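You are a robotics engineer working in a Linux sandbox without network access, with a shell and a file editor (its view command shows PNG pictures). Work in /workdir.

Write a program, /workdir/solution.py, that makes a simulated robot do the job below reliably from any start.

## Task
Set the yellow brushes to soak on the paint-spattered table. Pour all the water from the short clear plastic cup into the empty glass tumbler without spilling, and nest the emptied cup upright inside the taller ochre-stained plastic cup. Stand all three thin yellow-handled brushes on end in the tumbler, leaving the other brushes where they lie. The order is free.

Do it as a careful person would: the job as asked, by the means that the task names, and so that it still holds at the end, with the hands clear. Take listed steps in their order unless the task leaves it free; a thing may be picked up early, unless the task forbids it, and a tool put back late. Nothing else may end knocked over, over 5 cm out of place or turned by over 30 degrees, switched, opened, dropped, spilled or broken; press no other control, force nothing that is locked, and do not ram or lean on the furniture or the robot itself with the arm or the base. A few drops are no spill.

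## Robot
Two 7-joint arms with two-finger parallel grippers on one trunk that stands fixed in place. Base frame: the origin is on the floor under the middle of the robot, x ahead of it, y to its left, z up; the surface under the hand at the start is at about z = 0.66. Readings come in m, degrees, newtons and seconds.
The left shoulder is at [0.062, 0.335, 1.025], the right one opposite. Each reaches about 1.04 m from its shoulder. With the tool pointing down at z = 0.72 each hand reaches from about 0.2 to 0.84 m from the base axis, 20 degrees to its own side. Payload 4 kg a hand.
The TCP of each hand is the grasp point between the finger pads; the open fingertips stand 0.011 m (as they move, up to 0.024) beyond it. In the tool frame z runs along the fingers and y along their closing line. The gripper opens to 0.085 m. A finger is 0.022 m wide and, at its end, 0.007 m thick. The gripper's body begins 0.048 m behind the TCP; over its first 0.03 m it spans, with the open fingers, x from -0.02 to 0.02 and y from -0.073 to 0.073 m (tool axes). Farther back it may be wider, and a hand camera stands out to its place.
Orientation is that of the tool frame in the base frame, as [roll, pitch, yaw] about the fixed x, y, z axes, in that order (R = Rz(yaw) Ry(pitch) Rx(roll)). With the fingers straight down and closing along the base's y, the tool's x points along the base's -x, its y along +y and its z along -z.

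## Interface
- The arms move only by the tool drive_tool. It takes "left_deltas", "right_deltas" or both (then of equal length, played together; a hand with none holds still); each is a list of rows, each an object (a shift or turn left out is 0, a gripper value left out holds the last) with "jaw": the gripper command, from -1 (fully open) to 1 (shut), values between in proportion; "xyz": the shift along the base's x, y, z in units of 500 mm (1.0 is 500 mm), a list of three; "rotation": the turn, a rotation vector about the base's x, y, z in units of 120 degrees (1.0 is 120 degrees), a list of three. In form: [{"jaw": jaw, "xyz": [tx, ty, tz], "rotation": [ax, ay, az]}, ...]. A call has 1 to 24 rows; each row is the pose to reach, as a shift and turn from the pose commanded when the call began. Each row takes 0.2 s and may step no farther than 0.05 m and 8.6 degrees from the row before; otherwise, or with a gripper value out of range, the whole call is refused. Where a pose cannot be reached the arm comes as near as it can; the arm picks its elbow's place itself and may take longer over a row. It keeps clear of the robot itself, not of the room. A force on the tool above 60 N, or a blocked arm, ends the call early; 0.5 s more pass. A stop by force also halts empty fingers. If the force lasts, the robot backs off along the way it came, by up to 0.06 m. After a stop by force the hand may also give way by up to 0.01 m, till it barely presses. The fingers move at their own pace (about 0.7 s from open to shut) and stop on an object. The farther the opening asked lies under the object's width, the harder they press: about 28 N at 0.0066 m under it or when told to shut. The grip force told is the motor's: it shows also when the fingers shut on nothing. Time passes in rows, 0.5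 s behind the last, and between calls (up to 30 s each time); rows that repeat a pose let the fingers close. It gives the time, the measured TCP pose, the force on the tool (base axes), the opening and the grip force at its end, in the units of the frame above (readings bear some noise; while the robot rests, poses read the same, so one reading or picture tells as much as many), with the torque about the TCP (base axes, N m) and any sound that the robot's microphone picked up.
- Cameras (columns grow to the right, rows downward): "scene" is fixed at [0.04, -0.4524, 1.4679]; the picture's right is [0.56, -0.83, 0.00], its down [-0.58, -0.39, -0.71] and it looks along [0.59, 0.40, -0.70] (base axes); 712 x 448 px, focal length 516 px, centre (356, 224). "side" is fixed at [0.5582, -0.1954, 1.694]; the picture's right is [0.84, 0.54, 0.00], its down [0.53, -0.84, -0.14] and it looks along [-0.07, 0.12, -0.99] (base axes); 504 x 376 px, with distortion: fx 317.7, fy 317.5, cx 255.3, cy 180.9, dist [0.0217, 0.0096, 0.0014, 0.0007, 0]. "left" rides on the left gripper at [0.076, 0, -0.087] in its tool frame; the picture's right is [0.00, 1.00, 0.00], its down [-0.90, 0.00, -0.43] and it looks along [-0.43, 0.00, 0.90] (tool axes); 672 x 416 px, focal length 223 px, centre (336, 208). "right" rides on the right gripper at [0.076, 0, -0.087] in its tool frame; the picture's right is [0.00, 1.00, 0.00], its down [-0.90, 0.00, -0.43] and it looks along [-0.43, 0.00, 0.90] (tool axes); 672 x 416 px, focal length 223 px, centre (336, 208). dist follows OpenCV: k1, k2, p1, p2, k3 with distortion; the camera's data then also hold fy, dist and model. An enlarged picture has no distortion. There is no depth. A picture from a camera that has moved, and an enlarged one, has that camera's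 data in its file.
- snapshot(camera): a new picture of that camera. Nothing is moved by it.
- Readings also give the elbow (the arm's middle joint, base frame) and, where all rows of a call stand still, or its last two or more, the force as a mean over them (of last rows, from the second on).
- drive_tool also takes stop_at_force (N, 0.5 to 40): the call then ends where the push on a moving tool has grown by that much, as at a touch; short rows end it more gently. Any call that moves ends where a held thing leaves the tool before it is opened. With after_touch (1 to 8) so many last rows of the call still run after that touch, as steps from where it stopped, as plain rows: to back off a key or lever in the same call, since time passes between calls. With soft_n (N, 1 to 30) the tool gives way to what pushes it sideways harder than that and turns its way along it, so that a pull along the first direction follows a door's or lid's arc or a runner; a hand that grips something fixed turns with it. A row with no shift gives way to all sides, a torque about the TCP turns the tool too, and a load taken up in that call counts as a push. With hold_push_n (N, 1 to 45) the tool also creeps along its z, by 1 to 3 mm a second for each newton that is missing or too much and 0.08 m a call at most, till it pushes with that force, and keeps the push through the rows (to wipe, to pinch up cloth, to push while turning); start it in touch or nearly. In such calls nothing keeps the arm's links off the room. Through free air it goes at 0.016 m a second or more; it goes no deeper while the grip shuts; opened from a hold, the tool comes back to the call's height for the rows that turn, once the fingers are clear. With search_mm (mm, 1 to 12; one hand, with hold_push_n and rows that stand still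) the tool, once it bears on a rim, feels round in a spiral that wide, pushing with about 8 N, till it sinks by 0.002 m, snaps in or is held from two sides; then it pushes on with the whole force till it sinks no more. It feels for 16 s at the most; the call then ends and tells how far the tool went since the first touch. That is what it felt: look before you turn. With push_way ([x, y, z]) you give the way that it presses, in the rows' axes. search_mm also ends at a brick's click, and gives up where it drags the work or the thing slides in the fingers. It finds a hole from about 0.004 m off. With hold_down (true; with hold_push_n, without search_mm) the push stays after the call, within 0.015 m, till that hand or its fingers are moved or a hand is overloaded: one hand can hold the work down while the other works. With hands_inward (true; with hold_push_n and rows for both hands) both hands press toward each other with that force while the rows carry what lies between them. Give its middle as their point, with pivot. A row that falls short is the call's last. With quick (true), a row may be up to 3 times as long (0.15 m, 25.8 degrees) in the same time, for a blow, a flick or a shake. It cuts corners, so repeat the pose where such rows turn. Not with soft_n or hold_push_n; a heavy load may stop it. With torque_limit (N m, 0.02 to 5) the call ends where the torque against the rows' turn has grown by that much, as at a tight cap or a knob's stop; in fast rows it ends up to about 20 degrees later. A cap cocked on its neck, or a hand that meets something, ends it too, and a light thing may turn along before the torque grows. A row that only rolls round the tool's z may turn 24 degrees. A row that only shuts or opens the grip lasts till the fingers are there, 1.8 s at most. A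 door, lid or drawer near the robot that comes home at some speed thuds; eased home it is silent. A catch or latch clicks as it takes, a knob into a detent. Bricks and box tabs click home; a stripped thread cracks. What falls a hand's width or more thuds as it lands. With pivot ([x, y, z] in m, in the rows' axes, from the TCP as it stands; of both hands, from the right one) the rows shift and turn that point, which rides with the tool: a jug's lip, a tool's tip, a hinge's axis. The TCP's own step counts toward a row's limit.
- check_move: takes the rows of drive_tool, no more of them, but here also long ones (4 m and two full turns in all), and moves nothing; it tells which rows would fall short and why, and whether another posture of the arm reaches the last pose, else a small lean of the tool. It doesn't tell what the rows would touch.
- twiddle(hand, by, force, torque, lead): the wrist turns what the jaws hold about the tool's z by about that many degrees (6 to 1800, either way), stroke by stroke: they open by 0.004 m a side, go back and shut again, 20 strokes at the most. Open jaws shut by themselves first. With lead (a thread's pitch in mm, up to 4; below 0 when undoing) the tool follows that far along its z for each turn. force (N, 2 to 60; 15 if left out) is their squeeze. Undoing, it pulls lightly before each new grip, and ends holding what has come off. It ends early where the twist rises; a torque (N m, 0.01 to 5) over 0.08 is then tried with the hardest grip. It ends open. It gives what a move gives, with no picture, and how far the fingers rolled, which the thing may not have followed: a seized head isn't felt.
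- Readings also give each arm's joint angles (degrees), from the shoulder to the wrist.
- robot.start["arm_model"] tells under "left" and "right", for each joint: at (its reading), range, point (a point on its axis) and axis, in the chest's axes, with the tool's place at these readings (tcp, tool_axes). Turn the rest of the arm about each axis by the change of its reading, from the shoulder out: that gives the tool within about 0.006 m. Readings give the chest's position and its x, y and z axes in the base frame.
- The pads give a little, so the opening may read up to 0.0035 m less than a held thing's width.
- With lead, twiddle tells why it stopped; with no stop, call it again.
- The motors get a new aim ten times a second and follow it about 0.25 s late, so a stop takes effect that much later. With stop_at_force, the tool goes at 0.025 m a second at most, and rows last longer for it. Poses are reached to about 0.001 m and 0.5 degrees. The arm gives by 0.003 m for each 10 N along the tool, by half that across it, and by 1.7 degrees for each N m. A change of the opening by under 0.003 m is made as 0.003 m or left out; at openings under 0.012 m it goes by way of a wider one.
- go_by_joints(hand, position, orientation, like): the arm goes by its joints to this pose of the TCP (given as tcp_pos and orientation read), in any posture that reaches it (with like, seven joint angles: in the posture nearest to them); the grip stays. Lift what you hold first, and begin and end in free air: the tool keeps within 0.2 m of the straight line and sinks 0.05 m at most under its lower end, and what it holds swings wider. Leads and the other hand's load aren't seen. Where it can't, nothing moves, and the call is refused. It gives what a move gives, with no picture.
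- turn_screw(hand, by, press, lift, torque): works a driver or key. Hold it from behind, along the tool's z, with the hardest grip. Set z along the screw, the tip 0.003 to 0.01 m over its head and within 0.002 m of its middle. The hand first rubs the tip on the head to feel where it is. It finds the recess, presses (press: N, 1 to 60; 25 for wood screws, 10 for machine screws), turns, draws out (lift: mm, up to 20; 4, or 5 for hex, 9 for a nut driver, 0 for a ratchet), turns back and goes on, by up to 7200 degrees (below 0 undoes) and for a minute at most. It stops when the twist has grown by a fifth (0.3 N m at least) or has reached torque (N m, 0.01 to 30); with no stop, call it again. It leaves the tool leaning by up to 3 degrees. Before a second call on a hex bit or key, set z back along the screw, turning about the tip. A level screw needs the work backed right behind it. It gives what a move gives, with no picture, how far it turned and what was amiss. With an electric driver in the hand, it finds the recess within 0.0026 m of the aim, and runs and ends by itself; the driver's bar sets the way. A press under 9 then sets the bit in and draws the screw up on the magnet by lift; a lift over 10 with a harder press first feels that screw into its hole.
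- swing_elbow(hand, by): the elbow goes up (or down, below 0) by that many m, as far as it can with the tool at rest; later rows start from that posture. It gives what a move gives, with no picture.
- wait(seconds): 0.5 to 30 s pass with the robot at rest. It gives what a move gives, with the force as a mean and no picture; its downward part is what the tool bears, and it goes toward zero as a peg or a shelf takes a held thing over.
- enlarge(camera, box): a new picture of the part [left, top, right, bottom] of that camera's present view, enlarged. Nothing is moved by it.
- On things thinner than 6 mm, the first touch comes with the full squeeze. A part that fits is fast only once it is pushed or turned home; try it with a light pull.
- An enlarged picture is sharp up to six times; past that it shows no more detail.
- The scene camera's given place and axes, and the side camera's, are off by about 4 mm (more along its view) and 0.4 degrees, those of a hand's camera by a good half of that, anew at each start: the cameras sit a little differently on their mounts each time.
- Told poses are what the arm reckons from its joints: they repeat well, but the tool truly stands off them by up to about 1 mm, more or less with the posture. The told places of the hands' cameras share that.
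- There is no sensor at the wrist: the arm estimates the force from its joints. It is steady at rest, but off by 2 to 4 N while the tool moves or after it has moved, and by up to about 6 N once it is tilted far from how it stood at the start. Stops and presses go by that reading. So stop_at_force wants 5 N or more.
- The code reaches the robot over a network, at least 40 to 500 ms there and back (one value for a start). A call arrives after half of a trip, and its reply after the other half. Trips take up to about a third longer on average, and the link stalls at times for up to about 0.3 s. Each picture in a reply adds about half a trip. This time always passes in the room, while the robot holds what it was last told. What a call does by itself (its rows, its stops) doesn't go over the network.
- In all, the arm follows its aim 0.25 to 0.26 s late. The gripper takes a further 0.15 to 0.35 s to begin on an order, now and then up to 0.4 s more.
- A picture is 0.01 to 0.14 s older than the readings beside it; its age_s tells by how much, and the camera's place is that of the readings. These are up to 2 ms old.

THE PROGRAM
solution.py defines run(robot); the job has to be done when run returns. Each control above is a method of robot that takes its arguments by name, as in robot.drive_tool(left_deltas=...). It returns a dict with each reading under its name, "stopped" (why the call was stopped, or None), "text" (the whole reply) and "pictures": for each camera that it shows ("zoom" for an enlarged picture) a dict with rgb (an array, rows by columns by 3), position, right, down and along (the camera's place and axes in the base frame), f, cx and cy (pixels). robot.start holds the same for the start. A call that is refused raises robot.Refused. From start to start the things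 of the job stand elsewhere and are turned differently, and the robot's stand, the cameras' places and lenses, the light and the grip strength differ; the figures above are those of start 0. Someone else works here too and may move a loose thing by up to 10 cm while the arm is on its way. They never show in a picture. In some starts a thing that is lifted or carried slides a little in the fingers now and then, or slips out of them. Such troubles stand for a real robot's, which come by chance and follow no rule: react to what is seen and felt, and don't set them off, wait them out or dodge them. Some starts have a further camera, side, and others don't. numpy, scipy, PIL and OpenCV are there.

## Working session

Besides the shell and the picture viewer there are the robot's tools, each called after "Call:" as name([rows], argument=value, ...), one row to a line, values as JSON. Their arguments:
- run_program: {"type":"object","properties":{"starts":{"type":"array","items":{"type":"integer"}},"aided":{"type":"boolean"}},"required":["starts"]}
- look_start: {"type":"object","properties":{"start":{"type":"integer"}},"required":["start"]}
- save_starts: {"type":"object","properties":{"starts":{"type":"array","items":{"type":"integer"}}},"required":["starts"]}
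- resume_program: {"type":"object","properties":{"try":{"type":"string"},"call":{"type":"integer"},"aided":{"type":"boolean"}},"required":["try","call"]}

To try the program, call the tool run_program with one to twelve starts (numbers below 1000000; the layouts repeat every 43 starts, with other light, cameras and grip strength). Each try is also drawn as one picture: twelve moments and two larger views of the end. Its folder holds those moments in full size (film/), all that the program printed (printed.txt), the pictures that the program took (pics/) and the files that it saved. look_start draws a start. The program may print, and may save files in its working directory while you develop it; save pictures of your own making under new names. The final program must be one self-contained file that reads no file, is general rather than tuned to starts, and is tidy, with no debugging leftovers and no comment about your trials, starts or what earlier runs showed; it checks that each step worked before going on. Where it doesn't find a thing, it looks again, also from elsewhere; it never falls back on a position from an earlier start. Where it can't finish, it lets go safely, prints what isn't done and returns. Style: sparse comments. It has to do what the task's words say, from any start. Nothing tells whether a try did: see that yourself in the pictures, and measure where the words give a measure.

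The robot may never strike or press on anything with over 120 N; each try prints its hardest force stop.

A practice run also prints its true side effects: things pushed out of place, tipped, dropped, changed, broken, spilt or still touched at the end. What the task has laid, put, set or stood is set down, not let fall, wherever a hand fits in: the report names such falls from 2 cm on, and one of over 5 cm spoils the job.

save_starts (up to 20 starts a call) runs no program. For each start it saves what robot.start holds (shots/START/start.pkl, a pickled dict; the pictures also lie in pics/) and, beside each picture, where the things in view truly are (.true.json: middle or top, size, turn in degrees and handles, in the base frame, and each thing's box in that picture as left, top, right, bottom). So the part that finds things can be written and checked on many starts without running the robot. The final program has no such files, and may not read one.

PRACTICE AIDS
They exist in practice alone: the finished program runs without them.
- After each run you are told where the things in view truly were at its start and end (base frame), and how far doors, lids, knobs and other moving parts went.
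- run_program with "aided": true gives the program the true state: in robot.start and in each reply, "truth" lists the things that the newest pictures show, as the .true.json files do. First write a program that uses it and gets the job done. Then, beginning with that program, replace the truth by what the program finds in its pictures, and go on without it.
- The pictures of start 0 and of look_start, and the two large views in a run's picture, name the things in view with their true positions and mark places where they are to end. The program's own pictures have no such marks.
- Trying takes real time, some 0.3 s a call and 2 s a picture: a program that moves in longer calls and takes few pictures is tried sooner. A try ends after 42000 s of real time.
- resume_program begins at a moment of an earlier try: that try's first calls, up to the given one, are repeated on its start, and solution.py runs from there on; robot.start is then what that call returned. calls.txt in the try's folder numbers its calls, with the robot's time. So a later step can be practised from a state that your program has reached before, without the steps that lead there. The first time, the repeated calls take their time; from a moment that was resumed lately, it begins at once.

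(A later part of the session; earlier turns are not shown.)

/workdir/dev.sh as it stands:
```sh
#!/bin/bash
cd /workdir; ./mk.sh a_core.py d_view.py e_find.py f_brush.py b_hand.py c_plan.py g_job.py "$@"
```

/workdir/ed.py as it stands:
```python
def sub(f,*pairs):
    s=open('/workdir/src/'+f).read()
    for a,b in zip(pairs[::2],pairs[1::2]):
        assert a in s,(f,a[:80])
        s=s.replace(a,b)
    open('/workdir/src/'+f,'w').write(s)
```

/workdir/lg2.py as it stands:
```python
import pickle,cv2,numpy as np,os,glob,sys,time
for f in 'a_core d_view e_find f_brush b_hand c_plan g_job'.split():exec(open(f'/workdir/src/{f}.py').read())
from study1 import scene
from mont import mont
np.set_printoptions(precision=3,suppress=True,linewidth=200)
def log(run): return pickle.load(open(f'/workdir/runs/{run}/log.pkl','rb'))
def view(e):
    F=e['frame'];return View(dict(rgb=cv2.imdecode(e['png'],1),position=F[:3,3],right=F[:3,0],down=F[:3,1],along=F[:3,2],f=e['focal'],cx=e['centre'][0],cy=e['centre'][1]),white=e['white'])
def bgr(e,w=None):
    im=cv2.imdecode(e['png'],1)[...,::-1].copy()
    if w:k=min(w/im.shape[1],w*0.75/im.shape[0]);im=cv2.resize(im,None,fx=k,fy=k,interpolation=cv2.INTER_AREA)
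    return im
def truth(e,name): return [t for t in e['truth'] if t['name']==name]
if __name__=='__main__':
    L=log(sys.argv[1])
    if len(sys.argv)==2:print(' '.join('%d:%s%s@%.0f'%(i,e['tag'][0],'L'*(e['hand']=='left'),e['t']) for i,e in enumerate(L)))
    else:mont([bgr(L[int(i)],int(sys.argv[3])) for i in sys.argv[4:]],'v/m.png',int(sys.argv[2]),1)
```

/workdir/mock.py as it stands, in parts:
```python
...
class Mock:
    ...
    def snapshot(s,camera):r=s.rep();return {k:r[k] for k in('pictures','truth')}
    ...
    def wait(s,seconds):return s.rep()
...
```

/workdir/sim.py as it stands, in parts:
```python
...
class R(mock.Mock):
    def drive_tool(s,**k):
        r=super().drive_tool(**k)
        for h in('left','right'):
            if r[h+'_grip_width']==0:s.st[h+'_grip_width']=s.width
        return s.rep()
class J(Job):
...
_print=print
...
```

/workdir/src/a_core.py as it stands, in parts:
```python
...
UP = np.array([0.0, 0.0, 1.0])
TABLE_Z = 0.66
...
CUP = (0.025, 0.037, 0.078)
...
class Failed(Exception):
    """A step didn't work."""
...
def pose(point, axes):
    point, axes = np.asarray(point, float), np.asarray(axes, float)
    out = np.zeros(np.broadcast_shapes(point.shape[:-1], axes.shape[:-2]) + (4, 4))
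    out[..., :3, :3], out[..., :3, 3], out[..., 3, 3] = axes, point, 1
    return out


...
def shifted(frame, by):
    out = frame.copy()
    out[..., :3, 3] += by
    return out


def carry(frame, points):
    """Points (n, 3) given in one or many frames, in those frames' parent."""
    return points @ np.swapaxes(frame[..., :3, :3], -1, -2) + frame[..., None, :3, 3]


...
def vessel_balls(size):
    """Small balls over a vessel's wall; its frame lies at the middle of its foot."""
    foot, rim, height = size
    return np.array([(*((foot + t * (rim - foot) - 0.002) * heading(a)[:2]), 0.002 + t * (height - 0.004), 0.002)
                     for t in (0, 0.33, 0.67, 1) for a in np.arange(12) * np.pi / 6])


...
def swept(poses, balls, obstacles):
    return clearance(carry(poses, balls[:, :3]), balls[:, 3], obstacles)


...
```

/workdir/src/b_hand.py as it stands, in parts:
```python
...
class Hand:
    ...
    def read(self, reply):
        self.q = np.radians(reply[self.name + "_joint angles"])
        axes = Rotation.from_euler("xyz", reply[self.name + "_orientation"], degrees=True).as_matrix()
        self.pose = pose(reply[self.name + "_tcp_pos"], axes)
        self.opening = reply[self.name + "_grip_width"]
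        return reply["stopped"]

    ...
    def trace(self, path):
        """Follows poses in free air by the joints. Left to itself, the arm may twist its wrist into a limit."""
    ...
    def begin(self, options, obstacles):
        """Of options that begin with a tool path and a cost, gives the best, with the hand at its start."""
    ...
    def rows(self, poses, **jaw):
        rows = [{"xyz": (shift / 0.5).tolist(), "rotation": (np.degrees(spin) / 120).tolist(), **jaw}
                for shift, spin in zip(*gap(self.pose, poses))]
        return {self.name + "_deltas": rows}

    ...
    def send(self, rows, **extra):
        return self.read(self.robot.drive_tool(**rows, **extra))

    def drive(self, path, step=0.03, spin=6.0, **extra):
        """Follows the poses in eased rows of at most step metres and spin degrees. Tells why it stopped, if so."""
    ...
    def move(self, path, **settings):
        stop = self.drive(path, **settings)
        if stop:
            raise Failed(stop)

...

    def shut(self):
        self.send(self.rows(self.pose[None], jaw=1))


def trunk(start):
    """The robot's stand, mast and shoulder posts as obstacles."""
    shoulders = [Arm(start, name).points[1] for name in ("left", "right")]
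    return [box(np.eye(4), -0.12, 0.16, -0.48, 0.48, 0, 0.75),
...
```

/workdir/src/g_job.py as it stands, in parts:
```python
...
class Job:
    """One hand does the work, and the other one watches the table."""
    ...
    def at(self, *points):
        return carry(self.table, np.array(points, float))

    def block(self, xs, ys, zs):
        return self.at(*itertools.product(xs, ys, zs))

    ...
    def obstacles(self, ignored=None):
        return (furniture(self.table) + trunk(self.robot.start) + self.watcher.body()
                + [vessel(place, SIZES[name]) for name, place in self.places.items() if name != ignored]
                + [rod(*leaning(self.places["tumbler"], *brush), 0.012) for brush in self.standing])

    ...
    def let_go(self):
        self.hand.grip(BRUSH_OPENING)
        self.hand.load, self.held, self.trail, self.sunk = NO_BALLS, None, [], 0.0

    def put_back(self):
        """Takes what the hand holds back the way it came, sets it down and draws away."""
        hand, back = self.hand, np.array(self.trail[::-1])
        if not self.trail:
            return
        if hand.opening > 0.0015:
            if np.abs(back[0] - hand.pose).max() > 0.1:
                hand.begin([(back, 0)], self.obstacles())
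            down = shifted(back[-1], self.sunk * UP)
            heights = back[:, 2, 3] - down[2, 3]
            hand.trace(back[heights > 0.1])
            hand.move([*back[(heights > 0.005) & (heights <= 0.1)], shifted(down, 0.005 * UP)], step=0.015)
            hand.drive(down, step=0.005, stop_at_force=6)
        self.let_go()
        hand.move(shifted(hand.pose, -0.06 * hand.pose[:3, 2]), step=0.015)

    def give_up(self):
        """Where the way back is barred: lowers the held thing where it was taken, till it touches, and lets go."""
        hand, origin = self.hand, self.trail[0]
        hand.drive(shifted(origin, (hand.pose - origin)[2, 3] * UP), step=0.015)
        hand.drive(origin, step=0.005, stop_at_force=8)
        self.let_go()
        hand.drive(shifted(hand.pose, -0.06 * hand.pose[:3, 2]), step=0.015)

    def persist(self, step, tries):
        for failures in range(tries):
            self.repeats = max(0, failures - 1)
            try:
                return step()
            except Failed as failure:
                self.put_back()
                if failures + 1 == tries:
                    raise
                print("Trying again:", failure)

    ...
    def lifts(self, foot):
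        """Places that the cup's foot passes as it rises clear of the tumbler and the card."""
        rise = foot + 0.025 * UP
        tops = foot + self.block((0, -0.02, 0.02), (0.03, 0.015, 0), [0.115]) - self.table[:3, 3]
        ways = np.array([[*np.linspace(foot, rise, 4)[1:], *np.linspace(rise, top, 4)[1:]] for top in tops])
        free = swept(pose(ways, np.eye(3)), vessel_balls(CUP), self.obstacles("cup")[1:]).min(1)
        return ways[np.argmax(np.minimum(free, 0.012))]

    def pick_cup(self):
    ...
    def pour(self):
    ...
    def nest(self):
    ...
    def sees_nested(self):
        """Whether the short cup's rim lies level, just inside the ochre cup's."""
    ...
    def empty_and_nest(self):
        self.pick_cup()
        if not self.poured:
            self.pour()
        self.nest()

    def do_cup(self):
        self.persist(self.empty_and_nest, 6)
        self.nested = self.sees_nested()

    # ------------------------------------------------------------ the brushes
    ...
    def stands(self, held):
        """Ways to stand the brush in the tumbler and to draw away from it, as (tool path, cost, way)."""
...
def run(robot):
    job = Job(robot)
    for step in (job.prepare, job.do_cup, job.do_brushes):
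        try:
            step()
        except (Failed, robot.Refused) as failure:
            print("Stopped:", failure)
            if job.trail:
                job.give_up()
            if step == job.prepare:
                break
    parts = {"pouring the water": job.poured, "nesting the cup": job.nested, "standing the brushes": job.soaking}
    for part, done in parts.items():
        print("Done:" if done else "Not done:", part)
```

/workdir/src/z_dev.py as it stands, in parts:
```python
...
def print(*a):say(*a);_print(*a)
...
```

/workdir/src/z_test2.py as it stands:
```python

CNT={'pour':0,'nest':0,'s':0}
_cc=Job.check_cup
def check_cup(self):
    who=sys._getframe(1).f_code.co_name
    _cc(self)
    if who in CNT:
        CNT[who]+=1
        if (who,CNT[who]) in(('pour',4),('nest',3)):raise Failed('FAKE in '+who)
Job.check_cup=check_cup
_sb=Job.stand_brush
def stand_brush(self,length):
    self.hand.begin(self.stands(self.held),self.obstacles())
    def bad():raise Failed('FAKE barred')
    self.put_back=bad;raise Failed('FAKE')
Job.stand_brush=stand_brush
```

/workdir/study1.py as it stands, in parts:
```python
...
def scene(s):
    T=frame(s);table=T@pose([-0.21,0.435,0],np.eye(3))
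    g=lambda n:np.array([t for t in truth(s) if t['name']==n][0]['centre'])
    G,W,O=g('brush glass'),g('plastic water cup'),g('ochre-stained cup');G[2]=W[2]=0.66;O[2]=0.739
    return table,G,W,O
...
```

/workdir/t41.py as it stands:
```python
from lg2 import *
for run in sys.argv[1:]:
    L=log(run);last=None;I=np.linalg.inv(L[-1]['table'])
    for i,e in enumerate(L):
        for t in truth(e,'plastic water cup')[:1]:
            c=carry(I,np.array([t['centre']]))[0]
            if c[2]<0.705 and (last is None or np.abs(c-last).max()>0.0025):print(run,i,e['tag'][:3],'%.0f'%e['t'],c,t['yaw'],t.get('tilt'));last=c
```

View /workdir/runs/032_start107/film.png

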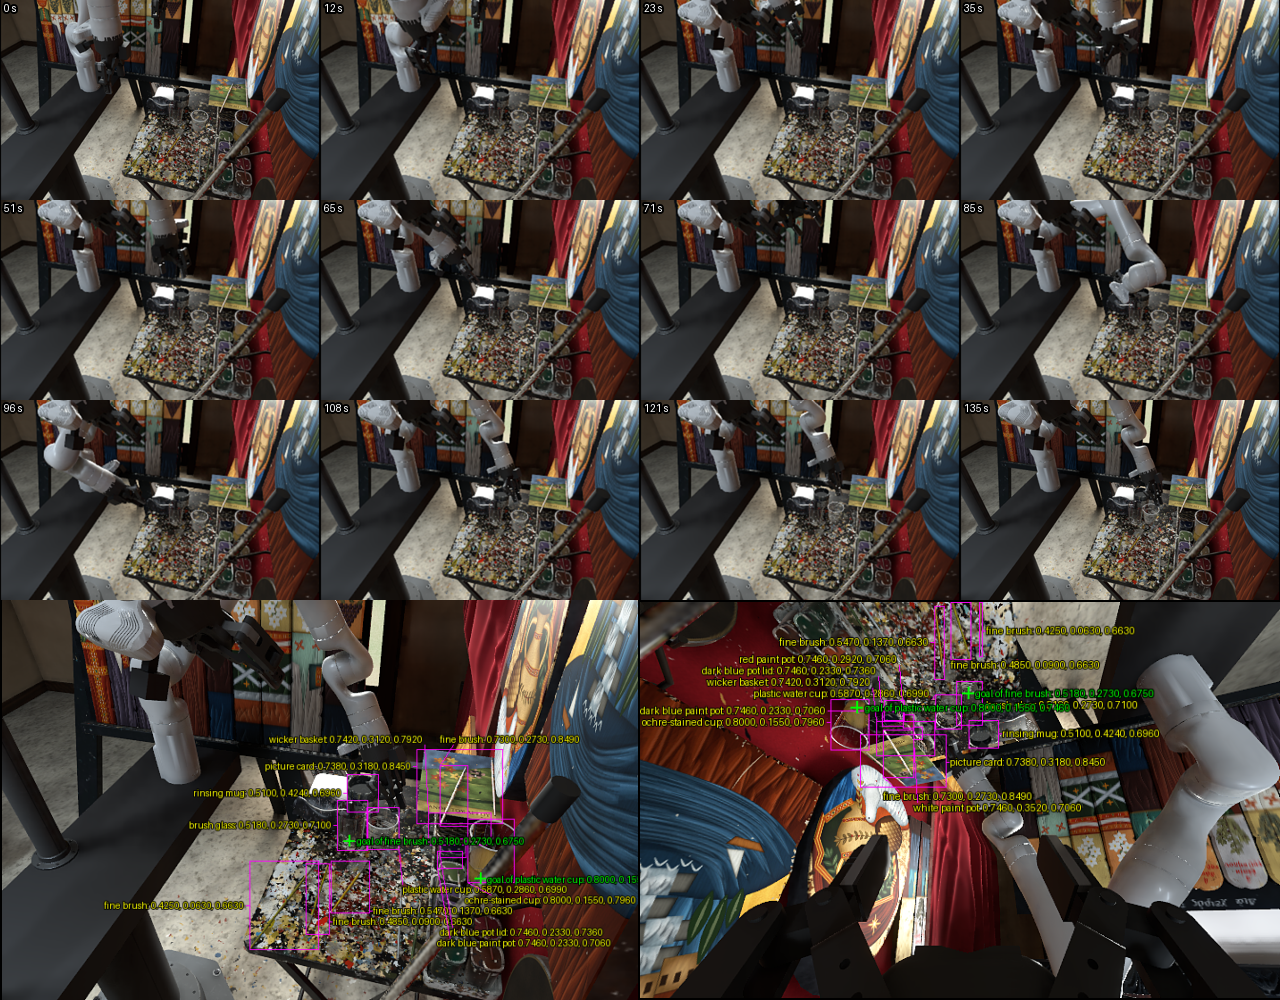

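```bash
cd /workdir && cat > solution.py <<'EOF'
import numpy as np
def run(robot):
    for k in range(9):
        r=robot.drive_tool(left_deltas=[{"xyz":[-0.03/9/0.5,0,0.09/9/0.5]}])
        s=robot.snapshot(camera="left");T=s['truth'];T=T['things'] if isinstance(T,dict) else T
        print(k,r['t'],r['left_tcp_pos'],r['left_grip_width'],r['left_grasp_force'],r['left_ft_force'],(r['stopped'] or '')[:60],[(t['centre'],t['yaw'],t['tilt']) for t in T if t['name']=='plastic water cup'])
EOF
```

```text
(no output)
```

Call:
resume_program(try="032_start107", call=79, aided=true)

```text
start 107: the program ran to its end; ended at 128 s after 18 calls; force stops 0; side effects: none; picture: runs/033_start107/film.png
truly, at the start (base frame, m): plastic water cup middle [0.63, 0.25, 0.699], turned -90.0 degrees; brush glass middle [0.52, 0.27, 0.71], turned -90.0 degrees; ochre-stained cup middle [0.8, 0.155, 0.796], turned -90.0 degrees; fine brush middle [0.425, 0.063, 0.663], turned 75.0 degrees; fine brush middle [0.485, 0.09, 0.663], turned -90.0 degrees; fine brush middle [0.547, 0.137, 0.663], turned 72.0 degrees; grape slat middle [0.429, 0.559, 0.98], turned 0.0 degrees; pale lily slat middle [0.341, 0.559, 0.981], turned 0.0 degrees; square-headed lily slat middle [0.256, 0.559, 0.982], turned 0.0 degrees; coppered lily slat middle [0.174, 0.559, 0.979], turned 0.0 degrees; oval painted panel middle [0.822, 0.306, 1.15], turned -90.0 degrees; fine brush middle [0.73, 0.273, 0.849], turned 77.0 degrees; picture card middle [0.738, 0.318, 0.845], turned -90.0 degrees; water lily slat middle [0.095, 0.559, 0.979], turned 0.0 degrees; paint rag middle [0.433, 0.356, 0.678], its own corners [[0.351, 0.341, 0.658], [0.487, 0.314, 0.662], [0.51, 0.36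, 0.664], [0.38, 0.394, 0.661]], 35% lying open; rinsing mug middle [0.51, 0.424, 0.696], turned 135.0 degrees
truly, at the end (base frame, m): plastic water cup middle [0.624, 0.273, 0.699], turned -141.0 degrees; brush glass middle [0.52, 0.27, 0.71], turned -90.0 degrees; ochre-stained cup middle [0.8, 0.155, 0.796], turned -90.0 degrees; fine brush middle [0.425, 0.063, 0.663], turned 75.0 degrees; fine brush middle [0.485, 0.09, 0.663], turned -90.0 degrees; fine brush middle [0.547, 0.137, 0.663], turned 72.0 degrees; fine brush middle [0.73, 0.273, 0.849], turned 77.0 degrees; picture card middle [0.738, 0.318, 0.845], turned -90.0 degrees; wicker basket middle [0.742, 0.312, 0.792], turned -88.0 degrees; red pot lid middle [0.746, 0.292, 0.736], turned -89.0 degrees; dark blue pot lid middle [0.746, 0.233, 0.736], turned -92.0 degrees; red paint pot middle [0.746, 0.292, 0.706], turned -89.0 degrees; dark blue paint pot middle [0.746, 0.233, 0.706], turned -92.0 degrees; fine brush middle [0.808, 0.325, 0.849], turned 89.0 degrees; white paint pot middle [0.746, 0.352, 0.706], turned -91.0 degrees; green earth pot lid middle [0.746, 0.156, 0.736], turned -88.0 degrees
0 119.2 [0.6366, 0.2802, 0.7669] 0.0088 33.9 [-0.7, -1.5, 0.4]  [([0.627, 0.251, 0.732], -89.0, 1)]
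1 120.3 [0.6327, 0.2805, 0.7779] 0.0088 33.5 [0.7, -2.2, 0.6]  [([0.623, 0.251, 0.743], -89.0, 1)]
2 121.4 [0.6301, 0.28, 0.7873] 0.0088 33.6 [-1.4, -3.4, 0.8]  [([0.621, 0.25, 0.753], -89.0, 1)]
3 122.5 [0.6263, 0.2799, 0.797] 0.0088 33.8 [-1.3, -2.6, 0.1]  [([0.617, 0.25, 0.763], -89.0, 1)]
4 123.6 [0.6227, 0.2796, 0.8073] 0.0088 33.6 [-3.0, -1.5, 0.7]  [([0.614, 0.25, 0.773], -89.0, 1)]
5 124.9 [0.6195, 0.2799, 0.8172] 0.0088 34.2 [-4.4, -1.6, 1.2]  [([0.61, 0.25, 0.782], -89.0, 1)]
6 126.0 [0.6163, 0.2797, 0.8274] 0.0088 33.6 [-1.0, -0.8, 0.6]  [([0.607, 0.25, 0.793], -89.0, 1)]
7 127.2 [0.6134, 0.2798, 0.8378] 0.0088 0.0 [1.1, -0.5, 1.3]  [([0.629, 0.271, 0.7], -118.0, 3)]
8 128.0 [0.6121, 0.2805, 0.8397] 0.0 26.9 [0.0, -0.9, 1.2] stopped in row 1 (left hand): the held thing left the tool;  [([0.624, 0.273, 0.699], -141.0, 0)]
```

```bash
cd /workdir && grep -E "fit_held|Trying" runs/030_start107/say.txt | head -8 | cut -c1-100; grep -hE "cup has slipped|isn't in the fingers" runs/*/printed.txt | sort | uniq -c; grep -lE "cup has slipped|isn't in the fingers" runs/*/printed.txt; for f in runs/0[12]*/say.txt; do grep -B3 "STOP.*left the tool" $f | grep -q check_cup && echo $f; done; python3 t41.py 030_start107 | head -3
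```

```text
92 fit_held_cup check_cup<check_cup q0.48 w0.0088 sunk -0.6 err 0.5
95 fit_held_cup check_cup<check_cup q0.44 w0.0068 sunk 3.3 err 2.0
98 fit_held_cup check_cup<check_cup q0.49 w0.0068 sunk 3.0 err 2.0
109 Trying again: no way for the arm from here
135 fit_held_cup check_cup<check_cup q0.46 w0.0088 sunk -0.9 err 0.5
137 fit_held_cup check_cup<check_cup q0.47 w0.0088 sunk -1.0 err 0.7
140 fit_held_cup check_cup<check_cup q0.51 w0.0088 sunk 0.3 err 1.6
153 fit_held_cup check_cup<check_cup q0.51 w0.0088 sunk -0.7 err 0.3
      3 Trying again: the cup has slipped
runs/020_start28/printed.txt
runs/020_start32/printed.txt
runs/012_start3/say.txt
030_start107 0 ['settle_cameras', 'prepare'] 0 [ 0.306 -0.262  0.699] -90.0 0
030_start107 18 ['locate', 'pick_cup', 'empty_and_nest'] 115 [ 0.303 -0.272  0.699] -74.0 0
030_start107 39 ['check_cup', 'check_cup', 'pick_cup'] 224 [ 0.305 -0.275  0.7  ] -83.0 1
```

```bash
cd /workdir && python3 - <<'EOF'
from ed import sub
s=open('src/g_job.py').read()
a=s.index('    def put_back(self):');b=s.index('    def persist(self')
s=s[:a]+'''    def retrace(self):
        """Takes the held thing back the way it came, till it touches the table."""
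        hand, back = self.hand, np.array(self.trail[::-1])
        if np.abs(back[0] - hand.pose).max() > 0.1:
            hand.begin([(back, 0)], self.obstacles())
        down = shifted(back[-1], self.sunk * UP)
        heights = back[:, 2, 3] - down[2, 3]
        hand.trace(back[heights > 0.1])
        hand.move([*back[(heights > 0.005) & (heights <= 0.1)], shifted(down, 0.005 * UP)], step=0.015)
        hand.drive(down, step=0.005, stop_at_force=6)

    def put_back(self):
        """Sets down what the hand may hold, lets go and draws away. If its way is barred, it goes straight."""
        hand = self.hand
        if not self.trail:
            return
        try:
            if hand.holds():
                self.retrace()
        except Failed:
            if hand.holds():
                origin = self.trail[0]
                hand.drive(shifted(origin, (hand.pose - origin)[2, 3] * UP), step=0.015)
                hand.drive(origin, step=0.005, stop_at_force=8)
        self.let_go()
        hand.drive(shifted(hand.pose, -0.06 * hand.pose[:3, 2]), step=0.015)

'''+s[b:]
open('src/g_job.py','w').write(s)
sub('g_job.py',
'''            except Failed as failure:
                self.put_back()
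''','''            except (Failed, self.robot.Refused) as failure:
                self.put_back()
''',
'''            if job.trail:
                job.give_up()
''','',
'''        tops = foot + self.block((0, -0.02, 0.02), (0.03, 0.015, 0), [0.115]) - self.table[:3, 3]
        ways = np.array([[*np.linspace(foot, rise, 4)[1:], *np.linspace(rise, top, 4)[1:]] for top in tops])
        free = swept(pose(ways, np.eye(3)), vessel_balls(CUP), self.obstacles("cup")[1:]).min(1)
        return ways[np.argmax(np.minimum(free, 0.012))]
''','''        tops = foot + self.block((0, -0.02, 0.02, -0.04), (0.03, 0.015, 0, 0.045, 0.06), [0.115]) - self.table[:3, 3]
        ways = pose(np.linspace(rise, tops, 25, axis=1), np.eye(3))
        free = swept(ways, vessel_balls(CUP), self.obstacles("cup")[1:])
        top = tops[np.argmin(np.maximum(0, 0.012 - free).max(1) + np.maximum(0, 0.012 - free).mean(1))]
        return np.vstack([np.linspace(foot, rise, 4)[1:], np.linspace(rise, top, 4)[1:]])
''',
'''        self.pick_cup()
        if not self.poured:
            self.pour()
        self.nest()

    def do_cup(self):
        self.persist(self.empty_and_nest, 6)
        self.nested = self.sees_nested()
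''','''        if not (self.poured and self.sees_nested()):
            self.pick_cup()
            if not self.poured:
                self.pour()
            self.nest()
            if not self.sees_nested():
                raise Failed("the cup isn't in the ochre cup")
        self.nested = True

    def do_cup(self):
        self.persist(self.empty_and_nest, 6)
''')
sub('b_hand.py','''    def shut(self):
        self.send(self.rows(self.pose[None], jaw=1))
''','''    def shut(self):
        self.send(self.rows(self.pose[None], jaw=1))

    def holds(self):
        self.read(self.robot.wait(seconds=1))
        return self.opening > 0.0015
''')
EOF
cat > t42.py <<'EOF'
from sim import *
import sim
for n in (3,21):
    m=R(n,vars(sim));j=J(m);j.table,G,W,O=scene(n);j.places={'tumbler':G,'ochre cup':O};I=np.linalg.inv(j.table)
    sim._print('tumbler',carry(I,G[None])[0])
    for p in ((0.305,-0.263),(0.287,-0.29),(0.305,-0.284),(0.35,-0.28),(0.343,-0.219),(0.25,-0.3),(0.33,-0.2)):
        f=j.at((*p,TABLE_Z))[0];w=j.lifts(f);d=np.linspace(w[2],w[-1],60)
        sim._print(p,carry(I,w[-1:])[0]-[*p,TABLE_Z],'%.3f'%swept(pose(d,np.eye(3)),vessel_balls(CUP),j.obstacles('cup')[1:]).min(),'card %.3f'%swept(pose(d,np.eye(3)),vessel_balls(CUP),j.obstacles('cup')[4:5]).min())
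EOF
python3 t42.py
```

```text
tumbler [ 0.294 -0.166  0.66 ]
(0.305, -0.263) [0.    0.03  0.115] 0.013 card 0.019
(0.287, -0.29) [-0.04   0.06   0.115] -0.011 card 0.016
(0.305, -0.284) [0.02  0.06  0.115] -0.005 card 0.021
(0.35, -0.28) [0.    0.06  0.115] -0.001 card 0.025
(0.343, -0.219) [0.02  0.    0.115] 0.001 card 0.037
(0.25, -0.3) [-0.04   0.06   0.115] 0.004 card 0.019
(0.33, -0.2) [0.02  0.    0.115] -0.017 card 0.056
tumbler [ 0.325 -0.155  0.66 ]
(0.305, -0.263) [0.    0.03  0.115] 0.015 card 0.018
(0.287, -0.29) [-0.04   0.06   0.115] -0.007 card 0.016
(0.305, -0.284) [0.    0.06  0.115] -0.006 card 0.020
(0.35, -0.28) [0.    0.06  0.115] -0.002 card 0.024
(0.343, -0.219) [ 0.02  -0.     0.115] -0.001 card 0.036
(0.25, -0.3) [-0.04   0.06   0.115] 0.004 card 0.022
(0.33, -0.2) [ 0.02  -0.     0.115] -0.021 card 0.055
```

```bash
cd /workdir && python3 - <<'EOF'
s=open('src/z_test2.py').read()
a=s.index('def stand_brush')
s=s[:a]+'''def stand_brush(self,length):
    CNT['s']+=1
    if CNT['s']!=2:return _sb(self,length)
    self.hand.begin(self.stands(self.held),self.obstacles())
    def bad():
        del self.retrace;raise Failed('FAKE barred')
    self.retrace=bad;raise Failed('FAKE')
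Job.stand_brush=stand_brush
'''
open('src/z_test2.py','w').write(s)
EOF
./dev.sh z_dev.py z_test2.py; OMP_NUM_THREADS=1 python3 sim.py none '[21]'
```

```text
21 none  OK 3 x pp103 nt15 ph71 sh141 ph52 sh79 ph24 sh59 45s 
```

Call:
run_program(starts=[107,89], aided=true)

```text
start 107: the program ran to its end; ended at 750 s after 487 calls; force stops 0; side effects: none; picture: runs/034_start107/film.png
truly, at the start (base frame, m): plastic water cup middle [0.63, 0.25, 0.699], turned -90.0 degrees; brush glass middle [0.52, 0.27, 0.71], turned -90.0 degrees; ochre-stained cup middle [0.8, 0.155, 0.796], turned -90.0 degrees; fine brush middle [0.425, 0.063, 0.663], turned 75.0 degrees; fine brush middle [0.485, 0.09, 0.663], turned -90.0 degrees; fine brush middle [0.547, 0.137, 0.663], turned 72.0 degrees; grape slat middle [0.429, 0.559, 0.98], turned 0.0 degrees; pale lily slat middle [0.341, 0.559, 0.981], turned 0.0 degrees; square-headed lily slat middle [0.256, 0.559, 0.982], turned 0.0 degrees; coppered lily slat middle [0.174, 0.559, 0.979], turned 0.0 degrees; oval painted panel middle [0.822, 0.306, 1.15], turned -90.0 degrees; fine brush middle [0.73, 0.273, 0.849], turned 77.0 degrees; picture card middle [0.738, 0.318, 0.845], turned -90.0 degrees; water lily slat middle [0.095, 0.559, 0.979], turned 0.0 degrees; paint rag middle [0.433, 0.356, 0.678], its own corners [[0.351, 0.341, 0.658], [0.487, 0.314, 0.662], [0.51, 0.36, 0.664], [0.38, 0.394, 0.661]], 35% lying open; rinsing mug middle [0.51, 0.424, 0.696], turned 135.0 degrees
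truly, at the end (base frame, m): plastic water cup middle [0.799, 0.155, 0.8], turned -60.0 degrees; brush glass middle [0.52, 0.27, 0.71], turned -90.0 degrees; ochre-stained cup middle [0.799, 0.155, 0.796], turned -90.0 degrees; fine brush middle [0.506, 0.31, 0.782], turned -78.0 degrees; fine brush middle [0.536, 0.29, 0.755], turned -136.0 degrees; fine brush middle [0.505, 0.283, 0.745], turned -74.0 degrees; oval painted panel middle [0.822, 0.306, 1.15], turned -90.0 degrees; fine brush middle [0.73, 0.273, 0.849], turned 77.0 degrees; grape slat middle [0.429, 0.559, 0.98], turned 0.0 degrees; picture card middle [0.738, 0.318, 0.845], turned -90.0 degrees; pale lily slat middle [0.341, 0.559, 0.981], turned 0.0 degrees; fine brush middle [0.808, 0.325, 0.849], turned 89.0 degrees; wicker basket middle [0.742, 0.312, 0.792], turned -88.0 degrees; waterfall panel middle [0.823, -0.066, 1.274], turned -90.0 degrees; square-headed lily slat middle [0.256, 0.559, 0.982], turned 0.0 degrees; dark blue pot lid middle [0.746, 0.233, 0.736], turned -92.0 degrees
Trying again: FAKE in pour
Trying again: FAKE in nest
Trying again: FAKE
Done: pouring the water
Done: nesting the cup
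Done: standing the brushes

start 89: the program ran to its end; ended at 673 s after 457 calls; force stops 0; side effects: none; picture: runs/034_start89/film.png
truly, at the start (base frame, m): plastic water cup middle [0.622, -0.127, 0.699], turned -135.0 degrees; brush glass middle [0.544, -0.065, 0.71], turned -143.0 degrees; ochre-stained cup middle [0.675, -0.315, 0.796], turned -135.0 degrees; fine brush middle [0.392, -0.018, 0.663], turned 35.0 degrees; fine brush middle [0.407, -0.138, 0.663], turned -135.0 degrees; fine brush middle [0.453, -0.184, 0.663], turned -135.0 degrees; waterfall panel middle [0.536, -0.487, 1.274], turned -135.0 degrees; pale lily slat middle [0.636, 0.296, 0.981], turned -45.0 degrees; grape slat middle [0.699, 0.233, 0.98], turned -45.0 degrees; square-headed lily slat middle [0.576, 0.356, 0.982], turned -45.0 degrees; oval painted panel middle [0.798, -0.223, 1.15], turned -135.0 degrees; fine brush middle [0.709, -0.181, 0.849], turned 32.0 degrees; coppered lily slat middle [0.518, 0.413, 0.979], turned -45.0 degrees; red ochre pot lid middle [0.554, -0.36, 0.736], turned -134.0 degrees; dark green pot lid middle [0.512, -0.402, 0.736], turned -137.0 degrees; fine brush middle [0.591, -0.347, 0.742], turned 50.0 degrees
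truly, at the end (base frame, m): plastic water cup middle [0.675, -0.314, 0.8], turned -135.0 degrees; brush glass middle [0.544, -0.065, 0.71], turned -143.0 degrees; ochre-stained cup middle [0.675, -0.314, 0.796], turned -135.0 degrees; fine brush middle [0.586, -0.076, 0.783], turned 162.0 degrees; fine brush middle [0.557, -0.044, 0.754], turned -134.0 degrees; fine brush middle [0.537, -0.084, 0.745], turned 105.0 degrees; oval painted panel middle [0.798, -0.223, 1.15], turned -135.0 degrees; fine brush middle [0.709, -0.181, 0.849], turned 32.0 degrees; grape slat middle [0.699, 0.233, 0.98], turned -45.0 degrees; square-headed lily slat middle [0.576, 0.356, 0.982], turned -45.0 degrees; coppered lily slat middle [0.518, 0.413, 0.979], turned -45.0 degrees; picture card middle [0.747, -0.155, 0.845], turned -135.0 degrees; pale lily slat middle [0.636, 0.296, 0.981], turned -45.0 degrees; water lily slat middle [0.462, 0.469, 0.979], turned -45.0 degrees; fine brush middle [0.801, -0.2, 0.849], turned 44.0 degrees; wicker basket middle [0.745, -0.163, 0.792], turned -133.0 degrees
Trying again: FAKE in pour
Trying again: FAKE in nest
Trying again: stopped (right hand): the held thing left the tool; the commanded pose is now the measured one
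Trying again: FAKE
Done: pouring the water
Done: nesting the cup
Done: standing the brushes
```

```bash
cd /workdir && cat dev.sh && wc -l src/*.py && ./dev.sh && grep -n -i "fake\|z_dev\|pickle\|open(" solution.py | head
```

```text
#!/bin/bash
cd /workdir; ./mk.sh a_core.py d_view.py e_find.py f_brush.py b_hand.py c_plan.py g_job.py "$@"
  243 src/a_core.py
  232 src/b_hand.py
   60 src/c_plan.py
  163 src/d_view.py
   35 src/devlib.py
   78 src/e_find.py
  113 src/f_brush.py
  481 src/g_job.py
   63 src/x1.py
  181 src/x2.py
   10 src/x3.py
   72 src/z_dev.py
   26 src/z_pour.py
   22 src/z_test.py
   19 src/z_test2.py
   24 src/z_test3.py
 1822 total
```

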